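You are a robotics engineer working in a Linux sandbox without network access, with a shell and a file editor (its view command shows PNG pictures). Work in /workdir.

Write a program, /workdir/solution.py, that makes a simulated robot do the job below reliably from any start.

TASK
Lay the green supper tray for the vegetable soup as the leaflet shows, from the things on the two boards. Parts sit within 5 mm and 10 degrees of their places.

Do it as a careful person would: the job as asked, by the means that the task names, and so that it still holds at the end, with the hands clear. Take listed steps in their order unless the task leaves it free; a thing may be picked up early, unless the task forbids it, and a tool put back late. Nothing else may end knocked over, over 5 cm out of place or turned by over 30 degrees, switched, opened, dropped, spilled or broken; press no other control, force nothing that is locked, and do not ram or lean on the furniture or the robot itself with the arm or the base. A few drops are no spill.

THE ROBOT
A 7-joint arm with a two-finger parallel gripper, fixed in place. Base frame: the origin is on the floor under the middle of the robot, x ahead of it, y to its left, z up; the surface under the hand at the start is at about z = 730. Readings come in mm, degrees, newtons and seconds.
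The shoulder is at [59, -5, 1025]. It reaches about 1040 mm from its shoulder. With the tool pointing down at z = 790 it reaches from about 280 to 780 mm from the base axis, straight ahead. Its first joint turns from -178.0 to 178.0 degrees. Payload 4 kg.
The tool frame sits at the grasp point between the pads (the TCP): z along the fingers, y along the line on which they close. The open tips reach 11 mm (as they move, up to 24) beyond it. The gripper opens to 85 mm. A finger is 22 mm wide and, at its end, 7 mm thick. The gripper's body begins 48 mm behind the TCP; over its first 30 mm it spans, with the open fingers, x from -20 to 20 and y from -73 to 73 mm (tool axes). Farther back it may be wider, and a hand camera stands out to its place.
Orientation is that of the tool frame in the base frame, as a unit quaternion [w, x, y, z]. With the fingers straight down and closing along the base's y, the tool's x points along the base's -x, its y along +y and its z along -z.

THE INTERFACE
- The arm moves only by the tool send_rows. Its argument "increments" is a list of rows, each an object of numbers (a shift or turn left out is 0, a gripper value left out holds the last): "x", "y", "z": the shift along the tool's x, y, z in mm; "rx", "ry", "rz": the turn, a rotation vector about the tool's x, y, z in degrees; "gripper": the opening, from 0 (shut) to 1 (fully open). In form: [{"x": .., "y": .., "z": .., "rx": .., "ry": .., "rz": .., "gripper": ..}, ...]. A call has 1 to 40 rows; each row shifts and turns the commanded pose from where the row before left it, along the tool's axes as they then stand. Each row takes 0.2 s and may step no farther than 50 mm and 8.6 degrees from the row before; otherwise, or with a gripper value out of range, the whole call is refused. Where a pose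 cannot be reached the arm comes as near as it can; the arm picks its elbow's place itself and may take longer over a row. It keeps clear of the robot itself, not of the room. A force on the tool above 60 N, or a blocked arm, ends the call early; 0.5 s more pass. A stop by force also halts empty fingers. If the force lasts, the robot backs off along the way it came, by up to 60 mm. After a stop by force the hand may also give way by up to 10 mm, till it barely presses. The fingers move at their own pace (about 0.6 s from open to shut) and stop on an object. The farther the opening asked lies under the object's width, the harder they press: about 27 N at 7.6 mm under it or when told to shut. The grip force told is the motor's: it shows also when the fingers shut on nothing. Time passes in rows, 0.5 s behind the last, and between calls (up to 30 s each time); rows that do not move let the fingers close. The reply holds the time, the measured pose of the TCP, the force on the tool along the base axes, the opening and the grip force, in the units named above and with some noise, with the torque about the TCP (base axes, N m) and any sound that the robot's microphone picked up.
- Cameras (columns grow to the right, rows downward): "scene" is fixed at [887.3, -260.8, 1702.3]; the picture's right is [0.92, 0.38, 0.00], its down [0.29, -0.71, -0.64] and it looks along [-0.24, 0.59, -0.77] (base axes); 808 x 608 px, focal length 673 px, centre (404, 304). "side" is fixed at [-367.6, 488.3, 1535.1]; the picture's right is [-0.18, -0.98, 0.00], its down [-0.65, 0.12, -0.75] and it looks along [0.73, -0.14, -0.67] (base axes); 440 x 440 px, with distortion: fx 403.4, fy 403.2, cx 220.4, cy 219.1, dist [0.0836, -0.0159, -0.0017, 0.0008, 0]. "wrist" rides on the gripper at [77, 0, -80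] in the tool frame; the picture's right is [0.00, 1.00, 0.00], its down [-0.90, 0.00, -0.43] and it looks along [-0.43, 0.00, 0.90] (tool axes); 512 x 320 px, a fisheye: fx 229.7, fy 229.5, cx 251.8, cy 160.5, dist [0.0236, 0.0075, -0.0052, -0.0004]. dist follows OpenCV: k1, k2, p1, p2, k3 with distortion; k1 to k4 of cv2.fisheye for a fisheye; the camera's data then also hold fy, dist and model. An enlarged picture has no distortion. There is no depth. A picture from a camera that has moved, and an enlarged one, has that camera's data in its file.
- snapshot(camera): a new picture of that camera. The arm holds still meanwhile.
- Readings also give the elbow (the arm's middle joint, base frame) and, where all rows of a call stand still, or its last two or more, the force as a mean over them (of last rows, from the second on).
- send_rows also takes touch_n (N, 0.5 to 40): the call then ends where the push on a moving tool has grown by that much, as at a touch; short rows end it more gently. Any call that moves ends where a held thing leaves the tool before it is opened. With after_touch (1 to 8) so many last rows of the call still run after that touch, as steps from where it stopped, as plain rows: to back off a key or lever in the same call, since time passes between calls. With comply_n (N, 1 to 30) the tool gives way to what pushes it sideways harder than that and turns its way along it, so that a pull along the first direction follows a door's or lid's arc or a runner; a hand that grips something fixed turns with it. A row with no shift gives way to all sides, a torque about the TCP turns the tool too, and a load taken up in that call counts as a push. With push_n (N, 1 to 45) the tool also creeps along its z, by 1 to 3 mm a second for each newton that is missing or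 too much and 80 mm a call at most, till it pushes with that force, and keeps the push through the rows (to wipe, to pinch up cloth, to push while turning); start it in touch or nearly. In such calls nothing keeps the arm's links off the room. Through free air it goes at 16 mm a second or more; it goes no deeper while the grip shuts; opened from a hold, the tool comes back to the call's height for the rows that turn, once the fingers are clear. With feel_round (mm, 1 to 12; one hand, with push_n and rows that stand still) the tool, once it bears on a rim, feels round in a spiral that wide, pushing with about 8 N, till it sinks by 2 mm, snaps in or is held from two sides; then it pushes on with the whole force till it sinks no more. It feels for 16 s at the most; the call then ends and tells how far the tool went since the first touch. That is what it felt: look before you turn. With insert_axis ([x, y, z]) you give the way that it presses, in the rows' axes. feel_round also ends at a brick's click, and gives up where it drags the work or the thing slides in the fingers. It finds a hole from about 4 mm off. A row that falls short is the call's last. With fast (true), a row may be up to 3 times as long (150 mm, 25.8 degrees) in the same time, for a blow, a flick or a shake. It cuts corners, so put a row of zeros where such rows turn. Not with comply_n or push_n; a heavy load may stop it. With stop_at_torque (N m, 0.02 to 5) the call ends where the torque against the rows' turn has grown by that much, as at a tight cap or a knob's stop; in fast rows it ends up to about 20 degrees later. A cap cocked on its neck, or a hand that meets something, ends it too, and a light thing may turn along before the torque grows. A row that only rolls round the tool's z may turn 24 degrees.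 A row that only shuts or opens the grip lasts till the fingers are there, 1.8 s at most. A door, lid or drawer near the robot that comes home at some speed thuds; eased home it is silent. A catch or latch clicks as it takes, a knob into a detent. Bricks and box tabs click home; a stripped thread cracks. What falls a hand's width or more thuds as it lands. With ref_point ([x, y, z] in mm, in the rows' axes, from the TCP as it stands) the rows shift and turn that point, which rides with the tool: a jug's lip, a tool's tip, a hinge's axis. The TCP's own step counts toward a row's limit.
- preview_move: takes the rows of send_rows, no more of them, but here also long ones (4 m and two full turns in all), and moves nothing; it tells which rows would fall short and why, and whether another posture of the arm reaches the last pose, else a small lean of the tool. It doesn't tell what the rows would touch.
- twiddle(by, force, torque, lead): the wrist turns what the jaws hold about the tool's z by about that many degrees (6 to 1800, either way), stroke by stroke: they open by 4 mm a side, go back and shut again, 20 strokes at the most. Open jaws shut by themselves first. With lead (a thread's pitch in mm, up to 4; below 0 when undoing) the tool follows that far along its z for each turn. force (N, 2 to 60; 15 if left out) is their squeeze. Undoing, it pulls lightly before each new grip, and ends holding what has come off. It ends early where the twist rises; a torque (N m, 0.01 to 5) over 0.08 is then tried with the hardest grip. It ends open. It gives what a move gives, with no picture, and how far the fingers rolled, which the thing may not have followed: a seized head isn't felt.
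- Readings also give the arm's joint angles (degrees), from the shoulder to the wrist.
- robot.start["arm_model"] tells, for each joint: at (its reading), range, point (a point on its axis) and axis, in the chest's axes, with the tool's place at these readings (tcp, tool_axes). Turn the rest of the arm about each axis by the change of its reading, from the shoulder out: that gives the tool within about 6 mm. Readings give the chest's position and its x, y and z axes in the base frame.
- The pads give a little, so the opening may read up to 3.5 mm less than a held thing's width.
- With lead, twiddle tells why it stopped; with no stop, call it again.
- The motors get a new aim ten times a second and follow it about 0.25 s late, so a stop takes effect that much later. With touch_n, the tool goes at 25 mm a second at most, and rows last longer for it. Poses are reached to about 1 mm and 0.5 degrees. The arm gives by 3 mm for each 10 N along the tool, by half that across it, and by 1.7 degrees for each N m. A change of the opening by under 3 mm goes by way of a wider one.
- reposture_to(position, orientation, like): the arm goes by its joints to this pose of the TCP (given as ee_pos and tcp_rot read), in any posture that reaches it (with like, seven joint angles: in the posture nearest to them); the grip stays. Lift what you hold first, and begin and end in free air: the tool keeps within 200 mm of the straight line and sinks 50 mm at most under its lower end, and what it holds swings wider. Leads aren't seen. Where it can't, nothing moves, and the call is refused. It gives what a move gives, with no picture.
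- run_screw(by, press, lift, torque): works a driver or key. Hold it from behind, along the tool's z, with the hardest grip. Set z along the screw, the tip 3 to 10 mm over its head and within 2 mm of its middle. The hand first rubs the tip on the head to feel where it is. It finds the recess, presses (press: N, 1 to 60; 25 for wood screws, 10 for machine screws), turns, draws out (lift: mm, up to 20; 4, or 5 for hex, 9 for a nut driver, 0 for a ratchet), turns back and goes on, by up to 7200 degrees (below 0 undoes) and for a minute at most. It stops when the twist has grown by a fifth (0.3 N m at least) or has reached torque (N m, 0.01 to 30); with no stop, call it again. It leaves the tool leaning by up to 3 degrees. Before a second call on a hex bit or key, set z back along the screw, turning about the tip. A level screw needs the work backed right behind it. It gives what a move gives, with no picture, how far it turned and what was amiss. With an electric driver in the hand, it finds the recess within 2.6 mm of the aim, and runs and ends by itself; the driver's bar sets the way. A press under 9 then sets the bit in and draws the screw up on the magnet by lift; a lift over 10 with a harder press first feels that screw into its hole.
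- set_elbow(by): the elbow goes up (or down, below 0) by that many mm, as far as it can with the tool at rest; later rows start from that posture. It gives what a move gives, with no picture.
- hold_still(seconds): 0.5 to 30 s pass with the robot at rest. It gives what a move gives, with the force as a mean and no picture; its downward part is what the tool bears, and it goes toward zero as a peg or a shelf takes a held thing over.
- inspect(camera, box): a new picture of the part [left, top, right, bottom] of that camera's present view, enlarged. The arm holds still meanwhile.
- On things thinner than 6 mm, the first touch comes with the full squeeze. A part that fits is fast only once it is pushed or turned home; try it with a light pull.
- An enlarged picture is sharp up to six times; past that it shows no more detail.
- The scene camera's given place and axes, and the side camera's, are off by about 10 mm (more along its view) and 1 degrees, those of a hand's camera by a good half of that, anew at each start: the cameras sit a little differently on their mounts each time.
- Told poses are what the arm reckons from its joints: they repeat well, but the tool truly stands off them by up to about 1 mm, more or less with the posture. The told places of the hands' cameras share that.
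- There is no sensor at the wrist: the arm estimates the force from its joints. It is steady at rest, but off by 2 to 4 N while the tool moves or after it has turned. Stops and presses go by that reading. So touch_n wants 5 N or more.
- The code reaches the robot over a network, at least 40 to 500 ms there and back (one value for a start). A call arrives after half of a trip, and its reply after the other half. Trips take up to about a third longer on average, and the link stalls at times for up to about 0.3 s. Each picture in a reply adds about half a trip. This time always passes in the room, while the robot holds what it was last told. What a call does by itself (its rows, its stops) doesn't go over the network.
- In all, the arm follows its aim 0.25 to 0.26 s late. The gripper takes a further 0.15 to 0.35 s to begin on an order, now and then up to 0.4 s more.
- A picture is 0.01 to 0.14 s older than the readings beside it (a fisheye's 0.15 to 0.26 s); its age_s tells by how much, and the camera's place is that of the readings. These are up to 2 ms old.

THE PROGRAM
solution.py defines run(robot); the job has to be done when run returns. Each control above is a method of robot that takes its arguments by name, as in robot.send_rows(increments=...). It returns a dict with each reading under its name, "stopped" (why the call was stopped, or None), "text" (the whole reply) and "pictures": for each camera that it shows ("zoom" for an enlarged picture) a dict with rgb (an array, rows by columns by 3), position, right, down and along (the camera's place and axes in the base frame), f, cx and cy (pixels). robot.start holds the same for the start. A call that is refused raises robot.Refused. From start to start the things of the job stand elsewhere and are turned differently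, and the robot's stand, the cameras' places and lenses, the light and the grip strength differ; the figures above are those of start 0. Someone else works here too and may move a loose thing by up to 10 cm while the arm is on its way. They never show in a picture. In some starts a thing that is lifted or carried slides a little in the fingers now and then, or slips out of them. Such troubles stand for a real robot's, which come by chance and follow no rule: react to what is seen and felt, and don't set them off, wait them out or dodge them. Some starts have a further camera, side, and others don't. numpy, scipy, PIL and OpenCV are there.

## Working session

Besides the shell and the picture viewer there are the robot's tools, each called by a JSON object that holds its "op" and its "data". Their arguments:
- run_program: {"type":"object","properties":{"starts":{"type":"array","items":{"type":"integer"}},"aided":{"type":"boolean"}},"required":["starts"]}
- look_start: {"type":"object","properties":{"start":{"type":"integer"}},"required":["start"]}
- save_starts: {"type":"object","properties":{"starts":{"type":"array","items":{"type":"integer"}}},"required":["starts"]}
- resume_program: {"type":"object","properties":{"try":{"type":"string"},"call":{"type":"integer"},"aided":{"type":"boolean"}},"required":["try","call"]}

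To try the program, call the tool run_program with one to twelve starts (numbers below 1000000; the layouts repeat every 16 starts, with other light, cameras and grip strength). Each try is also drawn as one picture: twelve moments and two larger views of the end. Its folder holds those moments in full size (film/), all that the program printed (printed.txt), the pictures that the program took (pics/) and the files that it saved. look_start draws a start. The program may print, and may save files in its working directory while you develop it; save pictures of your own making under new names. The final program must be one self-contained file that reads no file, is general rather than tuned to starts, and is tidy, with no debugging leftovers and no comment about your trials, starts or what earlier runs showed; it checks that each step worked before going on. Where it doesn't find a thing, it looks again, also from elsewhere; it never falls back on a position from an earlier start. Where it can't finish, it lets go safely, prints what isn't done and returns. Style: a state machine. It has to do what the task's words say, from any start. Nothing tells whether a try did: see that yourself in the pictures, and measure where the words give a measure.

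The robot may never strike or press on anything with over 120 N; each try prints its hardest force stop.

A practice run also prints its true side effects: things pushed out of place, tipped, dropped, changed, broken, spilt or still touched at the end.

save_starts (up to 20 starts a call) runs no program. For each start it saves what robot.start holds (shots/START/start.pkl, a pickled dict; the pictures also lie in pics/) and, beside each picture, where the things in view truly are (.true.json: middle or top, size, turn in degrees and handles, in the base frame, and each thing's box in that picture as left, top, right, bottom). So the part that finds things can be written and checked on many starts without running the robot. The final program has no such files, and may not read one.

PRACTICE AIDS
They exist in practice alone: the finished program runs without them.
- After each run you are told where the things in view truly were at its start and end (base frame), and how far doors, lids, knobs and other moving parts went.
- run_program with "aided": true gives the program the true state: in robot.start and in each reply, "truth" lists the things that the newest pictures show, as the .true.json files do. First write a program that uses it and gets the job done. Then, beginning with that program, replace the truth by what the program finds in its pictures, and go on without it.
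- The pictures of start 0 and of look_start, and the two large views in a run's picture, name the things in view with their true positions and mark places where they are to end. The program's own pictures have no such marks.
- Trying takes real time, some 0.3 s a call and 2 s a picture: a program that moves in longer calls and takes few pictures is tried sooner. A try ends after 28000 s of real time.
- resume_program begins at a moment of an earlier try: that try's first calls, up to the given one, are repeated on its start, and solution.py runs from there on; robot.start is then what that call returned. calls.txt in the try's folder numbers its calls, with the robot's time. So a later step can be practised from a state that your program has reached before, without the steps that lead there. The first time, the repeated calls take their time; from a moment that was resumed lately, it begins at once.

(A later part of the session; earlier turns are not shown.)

```bash
cd /workdir && cat src/a_base.py src/b_shape.py src/c_view.py
```

```text
import cv2
import numpy as np
from scipy.optimize import least_squares
from scipy.spatial import cKDTree
from scipy.spatial.transform import Rotation

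# ---------------------------------------------------------------- geometry

UP = np.array([0.0, 0.0, 1.0])
FINGERS_DOWN = np.diag([1.0, -1.0, -1.0, 1.0])


def frame(shift=(0, 0, 0), turn=(0, 0, 0)):
    """A rigid transform from a shift (mm) and a rotation vector (degrees)."""
    pose = np.eye(4)
    pose[:3, :3] = Rotation.from_rotvec(np.array(turn, float), degrees=True).as_matrix()
    pose[:3, 3] = shift
    return pose


def flat(x, y, z=0.0, yaw=0.0):
    return frame((x, y, z), (0, 0, yaw))


def inverse(pose):
    return np.linalg.inv(pose)


def apply(pose, points):
    return np.asarray(points, float) @ pose[:3, :3].T + pose[:3, 3]


def raised(pose, height):
    return frame((0, 0, height)) @ pose


def unit(vectors):
    vectors = np.asarray(vectors, float)
    return vectors / np.maximum(np.linalg.norm(vectors, axis=-1, keepdims=True), 1e-9)


def wrap(angle, period=360.0):
    return (angle + period / 2) % period - period / 2


def bearing(vector):
    return np.degrees(np.arctan2(vector[1], vector[0]))


def heading(angle):
    return np.array([np.cos(np.radians(angle)), np.sin(np.radians(angle)), 0.0])


def rotation_of(pose):
    return Rotation.from_matrix(pose[:3, :3]).as_rotvec(degrees=True)


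def tilt_of(pose):
    return np.degrees(np.arccos(np.clip(pose[2, 2], -1, 1)))


def difference(a, b):
    """Distance (mm) and angle (degrees) between two poses."""
    return np.linalg.norm(a[:3, 3] - b[:3, 3]), np.linalg.norm(rotation_of(inverse(a) @ b))


def tool_pose(point, yaw, lean=(0, 0)):
    """The tool pointing down with its camera side towards yaw, then leant about its own x and y."""
    return flat(*point, yaw) @ FINGERS_DOWN @ frame(turn=(*lean, 0))


def yaw_and_lean(pose):
    """The inverse of tool_pose."""
    x, y, z, w = Rotation.from_matrix((pose @ FINGERS_DOWN)[:3, :3]).as_quat()
    yaw = wrap(2 * np.degrees(np.arctan2(z, w)))
    return yaw, rotation_of(inverse(tool_pose((0, 0, 0), yaw)) @ pose)[:2]


def grid(*axes):
    return np.stack(np.meshgrid(*axes, indexing="ij"), -1).reshape(-1, len(axes)).astype(float)


# ---------------------------------------------------------------- solids


class Solid:
    """A triangle mesh whose faces carry colour names, with any further visible lines (marks) on it."""

    def __init__(self, *pieces, marks=()):
        offsets = np.cumsum([0] + [len(piece[0]) for piece in pieces])
        self.vertices = np.concatenate([piece[0] for piece in pieces] + list(marks))
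        self.faces = np.concatenate([piece[1] + offset for piece, offset in zip(pieces, offsets)])
        self.paint = np.concatenate([piece[2] for piece in pieces])
        corners = self.vertices[self.faces]
        spans = np.cross(corners[:, 1] - corners[:, 0], corners[:, 2] - corners[:, 0])
        self.normals, self.areas, self.middles = unit(spans), np.linalg.norm(spans, axis=1) / 2, corners.mean(1)
        halves = self.faces[:, [0, 1, 1, 2, 2, 0]].reshape(-1, 2)
        order = np.lexsort(np.sort(halves, axis=1).T)
        self.edges, self.sides = halves[order[::2]], (order // 3).reshape(-1, 2)
        left, right = self.sides.T
        self.border = self.paint[left] != self.paint[right]
        self.crease = (self.normals[left] * self.normals[right]).sum(1) < 0.75
        starts = offsets[-1] + np.cumsum([0] + [len(mark) for mark in marks])
        self.marks = np.array([(start + i, start + (i + 1) % len(mark)) for start, mark in zip(starts, marks)
                               for i in range(len(mark))], int).reshape(-1, 2)
        self.low, self.high = self.vertices.min(0), self.vertices.max(0)
        self.centre = (self.low + self.high) / 2
        self.radius = np.linalg.norm(self.vertices - self.centre, axis=1).max()

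    def surface(self, count):
        """Evenly spread points on the surface, and the face that each lies on."""
        steps = np.arange(count) + 0.5
        faces = np.searchsorted(np.cumsum(self.areas), steps / count * self.areas.sum())
        across, along = np.sqrt(steps * 0.7549 % 1)[:, None], (steps * 0.5698 % 1)[:, None]
        a, b, c = self.vertices[self.faces[faces]].transpose(1, 0, 2)
        return a + across * (b - a + along * (c - b)), faces


def loft(loops, paint, pose=np.eye(4)):
    """A closed skin over loops of equal length; paint names one colour, or one for each cap and band."""
    loops = np.array(loops, float)
    count, length = loops.shape[:2]
    paint = [paint] * (count + 1) if isinstance(paint, str) else paint
    vertices = np.concatenate([loops.reshape(-1, 3), loops[[0, -1]].mean(1)])
    here = np.arange(length)
    there, last = (here + 1) % length, (count - 1) * length
    bands = [np.c_[there, here, np.full(length, count * length)]]
    for start in range(0, last, length):
        bands.append(start + np.r_[np.c_[here, there, there + length], np.c_[here, there + length, here + length]])
    bands.append(np.c_[last + here, last + there, np.full(length, count * length + 1)])
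    faces = np.concatenate(bands)
    if np.linalg.det(vertices[faces]).sum() < 0:
        faces = faces[:, ::-1]
    return apply(pose, vertices), faces, np.repeat(paint, [len(band) for band in bands])


def circle(radius, z=0.0, count=36):
    angles = np.linspace(0, 2 * np.pi, count, endpoint=False)
    return np.c_[radius * np.cos(angles), radius * np.sin(angles), np.full(count, z)]


def lathe(profile, paint, count=36):
    return loft([circle(radius, z, count) for radius, z in profile], paint)


def rounded(length, width, corner, z):
    return [(x * (length / 2 - corner), y * (width / 2 - corner), z) + corner * heading(90 * quarter + angle)
            for quarter, (x, y) in enumerate([(1, 1), (-1, 1), (-1, -1), (1, -1)]) for angle in range(0, 91, 18)]


def box(low, high, paint, pose=np.eye(4)):
    (x0, y0, z0), (x1, y1, z1) = low, high
    return loft([[(x0, y0, z), (x1, y0, z), (x1, y1, z), (x0, y1, z)] for z in (z0, z1)], paint, pose)


def bar(start, end, half_x, half_y):
    """A box round a line: its frame and its half sizes."""
    start, end = np.array(start, float), np.array(end, float)
    along = unit(end - start)
    side = unit(np.cross(along, [1.0, 1e-3, 0.0]))
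    pose = np.eye(4)
    pose[:3] = np.array([np.cross(side, along), side, along, (start + end) / 2]).T
    return pose, np.array([half_x, half_y, np.linalg.norm(end - start) / 2])


def boxes_solid(boxes):
    return Solid(*[box(-half, half, "black", pose) for pose, half in boxes])


# ---------------------------------------------------------------- the hand

FULL_GAP = 85.0


def tip_reach(gap):
    """How far the finger tips stand beyond the TCP."""
    return np.sqrt(57.5 ** 2 - (gap / 2 - 5.7) ** 2) - 33.0


def hand_boxes(gap):
    """The hand as boxes in the tool frame; the two pads come first."""
    tip, face = tip_reach(gap), gap / 2
    swing = np.radians(46.0 * (1 - gap / FULL_GAP))
    knuckle_y, knuckle_z = 30.6 + 31.8 * np.cos(swing - 0.13), -83.5 + 31.8 * np.sin(swing - 0.13)
    finger = [((face + 3.3, tip - 37.5), (face + 3.3, tip), 11.0, 3.3),
              ((face + 10.0, tip - 45.0), (face + 10.0, tip - 6.3), 7.5, 3.5),
              ((13.0, -78.0), (face + 7.6, tip - 39.0), 19.5, 6.0),
              ((face + 8.0, tip - 43.0), (face + 30.0, tip - 50.0), 13.5, 5.5),
              ((knuckle_y, knuckle_z - 5.0), (face + 25.0, tip - 47.0), 13.5, 6.0),
              ((30.0, -84.0), (knuckle_y, knuckle_z), 6.0, 9.0)]
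    boxes = [bar((0, side * a[0], a[1]), (0, side * b[0], b[1]), half_x, half_y)
             for a, b, half_x, half_y in finger for side in (1, -1)]
    return boxes + [bar((0, 0, -68), (0, 0, -48), 15, 27), bar((0, 0, -100), (0, 0, -68), 15, 41),
                    bar((0, 0, -200), (0, 0, -98), 37, 37), bar((0, 0, -350), (0, 0, -200), 46, 46),
                    bar((-43, 0, -121), (-43, 0, -82), 12, 13), bar((86, 0, -110.5), (74.5, 0, -87), 12, 13),
                    bar((53, 0, -124), (53, 0, -104), 18, 5), bar((56, 0, -168), (56, 0, -135), 21, 46)]


def box_distances(boxes, points):
    """For each box, the least distance of any of the points from it; negative inside."""
    distances = []
    for pose, half in boxes:
        beyond = np.abs((points - pose[:3, 3]) @ pose[:3, :3]) - half
        outside = np.linalg.norm(np.maximum(beyond, 0), axis=1)
        distances.append((outside + np.minimum(beyond.max(1), 0)).min(initial=1e3))
    return np.array(distances)


# ---------------------------------------------------------------- pictures and cameras


class Camera:
    """A camera whose true place differs from the told one by a small correction."""

    def __init__(self, name):
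        self.name = name
        self.correction = np.eye(4)


class View:
    """One pinhole picture with its camera's data and the state of the hand when it was taken."""

    def __init__(self, picture, camera, tool, gap):
        self.rgb = np.ascontiguousarray(picture["rgb"], dtype=np.uint8)
        self.camera, self.tool, self.gap = camera, tool, gap
        self.told = told_pose(picture)
        self.f = picture["f"]
        self.centre = np.array([picture["cx"], picture["cy"]]) - 0.5
        self.size = np.array(self.rgb.shape[1::-1])
        self.own = np.eye(4)

    @property
    def pose(self):
        return self.told @ self.camera.correction @ self.own

    @property
    def eye(self):
        return self.pose[:3, 3]

    def project(self, points):
        local = apply(inverse(self.pose), points)
        return local[..., :2] / np.maximum(local[..., 2:], 1.0) * self.f + self.centre

    def rays(self, pixels):
        local = np.concatenate([(pixels - self.centre) / self.f, np.ones_like(pixels[..., :1])], -1)
        return local @ self.pose[:3, :3].T

    def on_level(self, pixels, z):
        rays = self.rays(pixels)
        return self.eye + rays * ((z - self.eye[2]) / np.minimum(rays[..., 2:], -1e-3))

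    def shows(self, pixels, margin=2):
        return ((pixels > margin) & (pixels < self.size - 1 - margin)).all(-1)

    def scale_at(self, point):
        """Pixels per mm at a point."""
        return self.f / max(apply(inverse(self.pose), point)[2], 1.0)


def told_pose(picture):
    pose = np.eye(4)
    axes = np.array([picture["right"], picture["down"], picture["along"]], float).T
    pose[:3, :3] = Rotation.from_matrix(axes).as_matrix()
    pose[:3, 3] = picture["position"]
    return pose


def sample(image, pixels):
    """Bilinear look-up of an image at an array of pixel positions; zero outside."""
    shape = pixels.shape[:-1]
    count = int(np.prod(shape))
    if count == 0:
        return np.zeros(shape + image.shape[2:], image.dtype)
    padded = np.zeros((-(-count // 1024) * 1024, 2), np.float32)
    padded[:count] = np.clip(pixels.reshape(-1, 2), -1e4, 1e4)
    found = cv2.remap(image, padded.reshape(-1, 1024, 2), None, cv2.INTER_LINEAR)
    return found.reshape((-1,) + image.shape[2:])[:count].reshape(shape + image.shape[2:])


def pinkness(rgb):
    red, green, blue = cv2.split(cv2.GaussianBlur(rgb.astype(np.float32), (0, 0), 1.0))
    return np.clip((red + blue - 2 * green) / (red + green + blue + 30), 0, 1)


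def cloth_matches(views, middle, table_z, search):
    """Tracks of tablecloth patches over the views: (patch, view, column, row) in each line."""
    step, half = 1.5, 14
    xs, ys = (np.arange(c - 750, c + 750, step) for c in middle[:2])
    plane = grid(xs, ys, [table_z]).reshape(len(xs), len(ys), 3)
    maps, covers = [], []
    for view in views:
        pixels = view.project(plane)
        sharp = (view.f * (view.eye[2] - table_z) / ((plane - view.eye) ** 2).sum(-1)) > 0.35
        cover = view.shows(pixels) & sharp
        maps.append(sample(pinkness(view.rgb), pixels) * cover)
        covers.append(cv2.erode(cover.astype(np.uint8), np.ones((2 * half + 5,) * 2)))
    reach = half + int(search / step)
    tracks = []
    corners = grid(np.arange(reach, len(xs) - reach, 20), np.arange(reach, len(ys) - reach, 20)).astype(int)
    for patch, (i, j) in enumerate(corners):
        cuts = {k: maps[k][i - half:i + half + 1, j - half:j + half + 1]
                for k in range(len(views)) if covers[k][i, j]}
        cuts = {k: cut for k, cut in cuts.items() if cut.std() > 0.03}
        if len(cuts) < 2:
            continue
        first = max(cuts, key=lambda k: np.percentile(cuts[k], 70))
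        found = {first: np.zeros(2)}
        for k in set(cuts) - {first}:
            score = cv2.matchTemplate(maps[k][i - reach:i + reach + 1, j - reach:j + reach + 1], cuts[first],
                                      cv2.TM_CCOEFF_NORMED)
            a, b = np.unravel_index(score.argmax(), score.shape)
            if score[a, b] > 0.88 and 0 < min(a, b) and max(a, b) < len(score) - 1:
                found[k] = np.array([a + peak_shift(*score[a - 1:a + 2, b]),
                                     b + peak_shift(*score[a, b - 1:b + 2])]) - (reach - half)
        if len(found) > 1:
            tracks += [(patch, k, *views[k].project(plane[i, j] + [*(shift * step), 0])) for k, shift in found.items()]
    return np.array(tracks).reshape(-1, 4)


def peak_shift(before, at, after):
    """Where the top of a parabola through three neighbouring values lies."""
    return 0.5 * (before - after) / np.minimum(before - 2 * at + after, -1e-9)
```

```bash
cd /workdir && cat src/d_fit0.py src/e_models.py src/g_arm.py
```

```text
def hidden(points, view, bodies):
    """Which points the bodies (solid, pose) hide from a view."""
    to_camera = inverse(view.pose)
    local = apply(to_camera, points)
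    depth = np.maximum(local[:, 2], 1.0)
    rays = (local / depth[:, None]).astype(np.float32)
    covered = local[:, 2] < 5
    for solid, pose in bodies:
        placed = to_camera @ pose
        centre = apply(placed, solid.centre)
        near = (np.linalg.norm(np.cross(unit(rays), centre), axis=1) < solid.radius) & ~covered
        if not near.any():
            continue
        facing = ((apply(inverse(placed), (0, 0, 0)) - solid.middles) * solid.normals).sum(1) > 1e-3
        a, b, c = apply(placed, solid.vertices)[solid.faces[facing]].transpose(1, 0, 2)
        walls = np.array([np.cross(b, c), np.cross(c, a), np.cross(a, b)])
        walls = (walls / (walls[0] * a).sum(1)[:, None]).astype(np.float32)
        shares = rays[near] @ walls.transpose(0, 2, 1)
        covered[near] = ((shares.min(0) > 0) & (shares.sum(0) * (depth[near, None] - 2.5) > 1)).any(1)
    return covered


def contour(solid, pose, view, bodies, count):
    """Points on the solid's visible outline and inner edges."""
    eye = apply(inverse(pose), view.eye)
    front = (((eye - solid.middles) * solid.normals).sum(1) > 0)[solid.sides]
    outline = front[:, 0] != front[:, 1]
    chosen = np.flatnonzero(outline | (front.all(1) & (solid.crease | solid.border)))
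    edges = np.where(front[chosen, :1], solid.edges[chosen], solid.edges[chosen, ::-1])
    face = np.where(front[chosen, 0], *solid.sides[chosen].T)
    weight = np.r_[np.where(outline[chosen] | solid.border[chosen], 1.0, 0.5), np.ones(len(solid.marks))]
    edges = np.r_[edges, solid.marks]
    ends = view.project(apply(pose, solid.vertices))[edges]
    lengths = np.linalg.norm(ends[:, 1] - ends[:, 0], axis=1) + 1e-6
    total = np.cumsum(lengths)
    spots = (np.arange(count) + 0.5) / count * total[-1]
    which = np.searchsorted(total, spots)
    share = (1 - (total[which] - spots) / lengths[which])[:, None]
    points = solid.vertices[edges[which, 0]] * (1 - share) + solid.vertices[edges[which, 1]] * share
    along = unit(ends[which, 1] - ends[which, 0])
    normals = np.c_[-along[:, 1], along[:, 0]]
    world = apply(pose, points)
    keep = view.shows(view.project(world))
    keep[keep] = ~hidden(world[keep], view, [(solid, pose)] + bodies)
    return points[keep], normals[keep], weight[which][keep], edges[which][keep], share[keep]


def edge_strength(view, pixels, normals, offsets):
    """How strongly the colour changes across each normal, at offsets (pixels) along it."""
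    if not hasattr(view,'slopes'):
        smooth = cv2.GaussianBlur(view.rgb.astype(np.float32), (0, 0), 1.0)
        level = cv2.GaussianBlur(smooth.mean(2), (0, 0), 6.0)[..., None] + 15
        tones = smooth + 1.5 * (smooth - smooth.mean(2, keepdims=True))
        view.slopes=[cv2.Sobel(tones, -1, *way, ksize=3)/(8*level) for way in ((1, 0), (0, 1))]
    tangents = normals[:, ::-1] * (1, -1)
    spots = pixels[:, None, None] + offsets[:, None, None] * normals[:, None, None] + np.array([-2.5, 0, 2.5])[:, None] * tangents[:, None, None]
    across = sum(sample(slope, spots).mean(2) * normals[:, k, None, None] for k, slope in enumerate(view.slopes))
    return np.linalg.norm(across, axis=2)
# ---------------------------------------------------------------- the things of the job

TRAY_FLOOR, BOARD_TOP, HOLE_FLOOR, SAUCER_WELL, RACK_FLOOR = 3.4, 9.0, 8.0, 4.0, 4.8
HOLES = {"olive oil cruet": (-73, 19.0), "salt pot": (-24, 16.5), "pepper pot": (24, 16.5),
         "almond oil cruet": (73, 19.0)}
RACK_PITCH = 25.5
BOARD_SLOTS = [(78, -85), (78, -49), (78, -13)]


def pot_solid(colour):
    return Solid(lathe([(15.4, 0), (15.5, 48.5), (12.5, 57.8), (7.5, 59.9), (0.5, 61)], colour, 28))


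def cruet_solid(glass, label, cap):
    profile = [(18, 0), (18, 34), (18, 61.5), (18, 70.5), (9.5, 90), (9.5, 101.7), (10.8, 101.7), (10.8, 116)]
    return Solid(lathe(profile, ["any", "any", label, glass, glass, glass, cap, cap, cap], 28))


def tray_solid():
    profile = [(5, 0), (0, 15), (1.5, 15.4), (5, 8), (8, 4.8), (12, TRAY_FLOOR)]
    return Solid(loft([rounded(319.4 - 2 * inset, 213.6 - 2 * inset, 24.3 - inset, z) for inset, z in profile], "tray"))


def board_solid(slots):
    ribs = [box((x - 30, y + side - 2.5, BOARD_TOP), (x + 30, y + side + 2.5, 24.8), "wood")
            for x, y in slots for side in (-9.8, 9.8)]
    return Solid(loft([rounded(279.5, 214.6, 12.5, z) for z in (0, BOARD_TOP - 0.5)], "wood"), *ribs)


def block_solid():
    return Solid(box((-99.8, -26.8, 0), (99.8, 26.8, 25.6), "walnut"),
                 marks=[circle(radius, 25.6) + (x, 0, 0) for x, radius in HOLES.values()])


def saucer_solid():
    profile = [(33, 0), (36, 1.5), (50, 9), (61, 16.8), (60, 17.9), (48, 10.5), (34, SAUCER_WELL)]
    return Solid(lathe(profile, "yellow", 48))


def bowl_solid():
    outside = [(25, 0), (25, 6), (36.1, 12), (42.6, 20), (47.4, 30), (50.4, 42), (52, 54), (49, 54.2)]
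    inside = [(47.4, 42), (44.4, 30), (39.5, 21), (32, 13), (20, 8)]
    return Solid(lathe(outside + inside, ["any"] * 4 + ["yellow"] * 4 + ["white"] * 6, 48))


def rack_solid():
    section = [(-5.9, 3.6), (5.9, 3.6), (5.9, 24.4), (2.2, 30.5), (-2.2, 30.5), (-5.9, 24.4)]
    fins = [loft([[(x, place * RACK_PITCH + y, z) for y, z in section] for x in (-25.6, 25.6)], "white")
            for place in (-1.5, -0.5, 0.5, 1.5)]
    return Solid(box((-26.7, -45, 0), (26.7, 45, RACK_FLOOR), "white"), *fins)


def toast_solid():
    side = [(45.6, 0), (45, 34), (47, 44), (43.5, 50), (36, 54), (20, 56)]
    outline = side + [(0, 57.4)] + [(-x, z) for x, z in side[::-1]]
    return Solid(loft([[(x, y, z) for x, z in outline] for y in (-5.3, 5.3)], "toast"))


def spoon_solid():
    """The spoon as it lies, handle towards +x: place, half width, rim and keel of each section."""
    sections = [(-61, 3.3, 26, 22), (-58, 8.4, 25.4, 16), (-53, 13.5, 22.7, 9), (-43, 17.8, 18.8, 5),
                (-33, 18.5, 13.8, 2.5), (-22, 16.3, 10.6, 0.5), (-10, 12.3, 8, 1), (2, 9.1, 7, 2), (15, 7.2, 6.9, 2),
                (35, 6.8, 6.6, 1.4), (55, 6.8, 5.8, 0.5), (61, 5.2, 4.5, 0.5), (63.7, 2.5, 3.7, 1.5)]
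    return Solid(loft([[(x, half * np.cos(a), rim - (rim - keel) * np.sin(a)) for a in np.linspace(0, np.pi, 7)]
                       for x, half, rim, keel in sections], "yellow"))


# ---------------------------------------------------------------- the arm

UPPER_ARM, FOREARM, WRIST_TO_TCP = 420.8, 314.4, 309.5


class Arm:
    """Moves the tool to absolute poses and keeps the latest readings."""

    def __init__(self, robot):
        self.robot = robot
        self.shoulder = np.add(robot.start["chest position"], robot.start["arm_model"]["point"][1])
        self.note(robot.start)
        self.aim = self.tool.copy()

    def note(self, reading):
        self.reading = reading
        w, x, y, z = reading["tcp_rot"]
        self.tool = frame(reading["ee_pos"], Rotation.from_quat([x, y, z, w]).as_rotvec(degrees=True))
        self.gap = float(np.clip(reading["finger_gap"], 0, FULL_GAP))
        self.elbow = np.array(reading["elbow"], float)
        self.force = np.array(reading.get("mean force", reading["contact_force"]), float)

    def posture(self, pose):
        """With the elbow at its highest: shoulder-to-wrist distance, wrist bend, wrist roll, elbow."""
        line = apply(pose, (0, 0, -WRIST_TO_TCP)) - self.shoulder
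        stretch, way = np.linalg.norm(line), unit(line)
        along = (UPPER_ARM ** 2 - FOREARM ** 2 + stretch ** 2) / (2 * stretch)
        elbow = along * way + np.sqrt(max(UPPER_ARM ** 2 - along ** 2, 0)) * unit(UP - way[2] * way)
        forearm = unit(line - elbow) @ pose[:3, :3]
        return stretch, np.degrees(np.arccos(np.clip(forearm[2], -1, 1))), bearing(forearm), self.shoulder + elbow

    def strain(self, pose):
        """Zero for an easy pose, one at the edge of what the arm can do."""
        stretch, bend, roll, _ = self.posture(pose)
        return max(0, (stretch - 670) / 50, (400 - stretch) / 70, (40 - bend) / 22, (bend - 95) / 15,
                   (abs(roll) - 120) / 35)

    def path(self, start, goal, step=40.0):
        """Poses along the straight line to a goal, turning the way that the wrist's roll allows."""
        (yaw, lean), (goal_yaw, goal_lean) = yaw_and_lean(start), yaw_and_lean(goal)
        here, there = start[:3, 3], goal[:3, 3]
        roll = self.posture(start)[2]
        if difference(start, self.tool)[1] < 10:
            roll = self.reading["joint angles"][6] + wrap(roll - self.reading["joint angles"][6])
        sweep = wrap(bearing(there - self.shoulder) - bearing(here - self.shoulder))
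        turn = self.posture(goal)[2] - roll + sweep
        turn += wrap(goal_yaw - yaw - turn)
        angle = np.hypot(turn, np.linalg.norm(goal_lean - lean))
        count = int(np.ceil(max(np.linalg.norm(there - here) / step, angle / min(7.0, step / 4), 1)))
        return [tool_pose(here + (there - here) * t, yaw + turn * t, lean + (goal_lean - lean) * t)
                for t in np.arange(1, count + 1) / count]

    def follow(self, poses, gap=None, **options):
        """Sends the tool through poses; returns why it stopped on the way, or None."""
        for first in range(0, len(poses), 40):
            line = [self.aim] + poses[first:first + 40]
            rows = []
            for before, after in zip(line, line[1:]):
                change = inverse(before) @ after
                row = dict(zip(("x", "y", "z", "rx", "ry", "rz"), map(float, [*change[:3, 3], *rotation_of(change)])))
                rows.append(row if gap is None else dict(row, gripper=float(np.clip(gap / FULL_GAP, 0, 1))))
            self.note(self.robot.send_rows(increments=rows, **options))
            if self.reading["stopped"] or "push_n" in options:
                self.aim = self.tool.copy()
                return self.reading["stopped"]
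            self.aim = line[-1]
            distance, angle = difference(self.aim, self.tool)
            self.trust_reading(1.0 if distance > 6 or angle > 4 else 0.25)
        return None

    def trust_reading(self, share):
        error = inverse(self.aim) @ self.tool
        self.aim = self.aim @ frame(share * error[:3, 3], share * rotation_of(error))

    def move(self, goal, step=40.0, gap=None, **options):
        return self.follow(self.path(self.aim, goal, step), gap, **options)

    def settle(self, goal, within=0.6):
        """Moves to a pose and works off what the joints' friction leaves of the way."""
        for attempt in range(4):
            stopped = self.move(goal)
            if stopped or np.linalg.norm((self.tool - goal)[:2, 3]) < within * (1 + attempt / 4):
                return stopped
            self.trust_reading(0.4)
        return None

    def set_gap(self, gap):
        self.follow([self.aim] * 2, gap)

    def raise_elbow(self):
        """Brings the elbow back up where it has drifted to one side."""
        sag = self.posture(self.tool)[3][2] - self.elbow[2]
        if sag > 20:
            self.note(self.robot.set_elbow(by=float(min(sag, 300))))
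```

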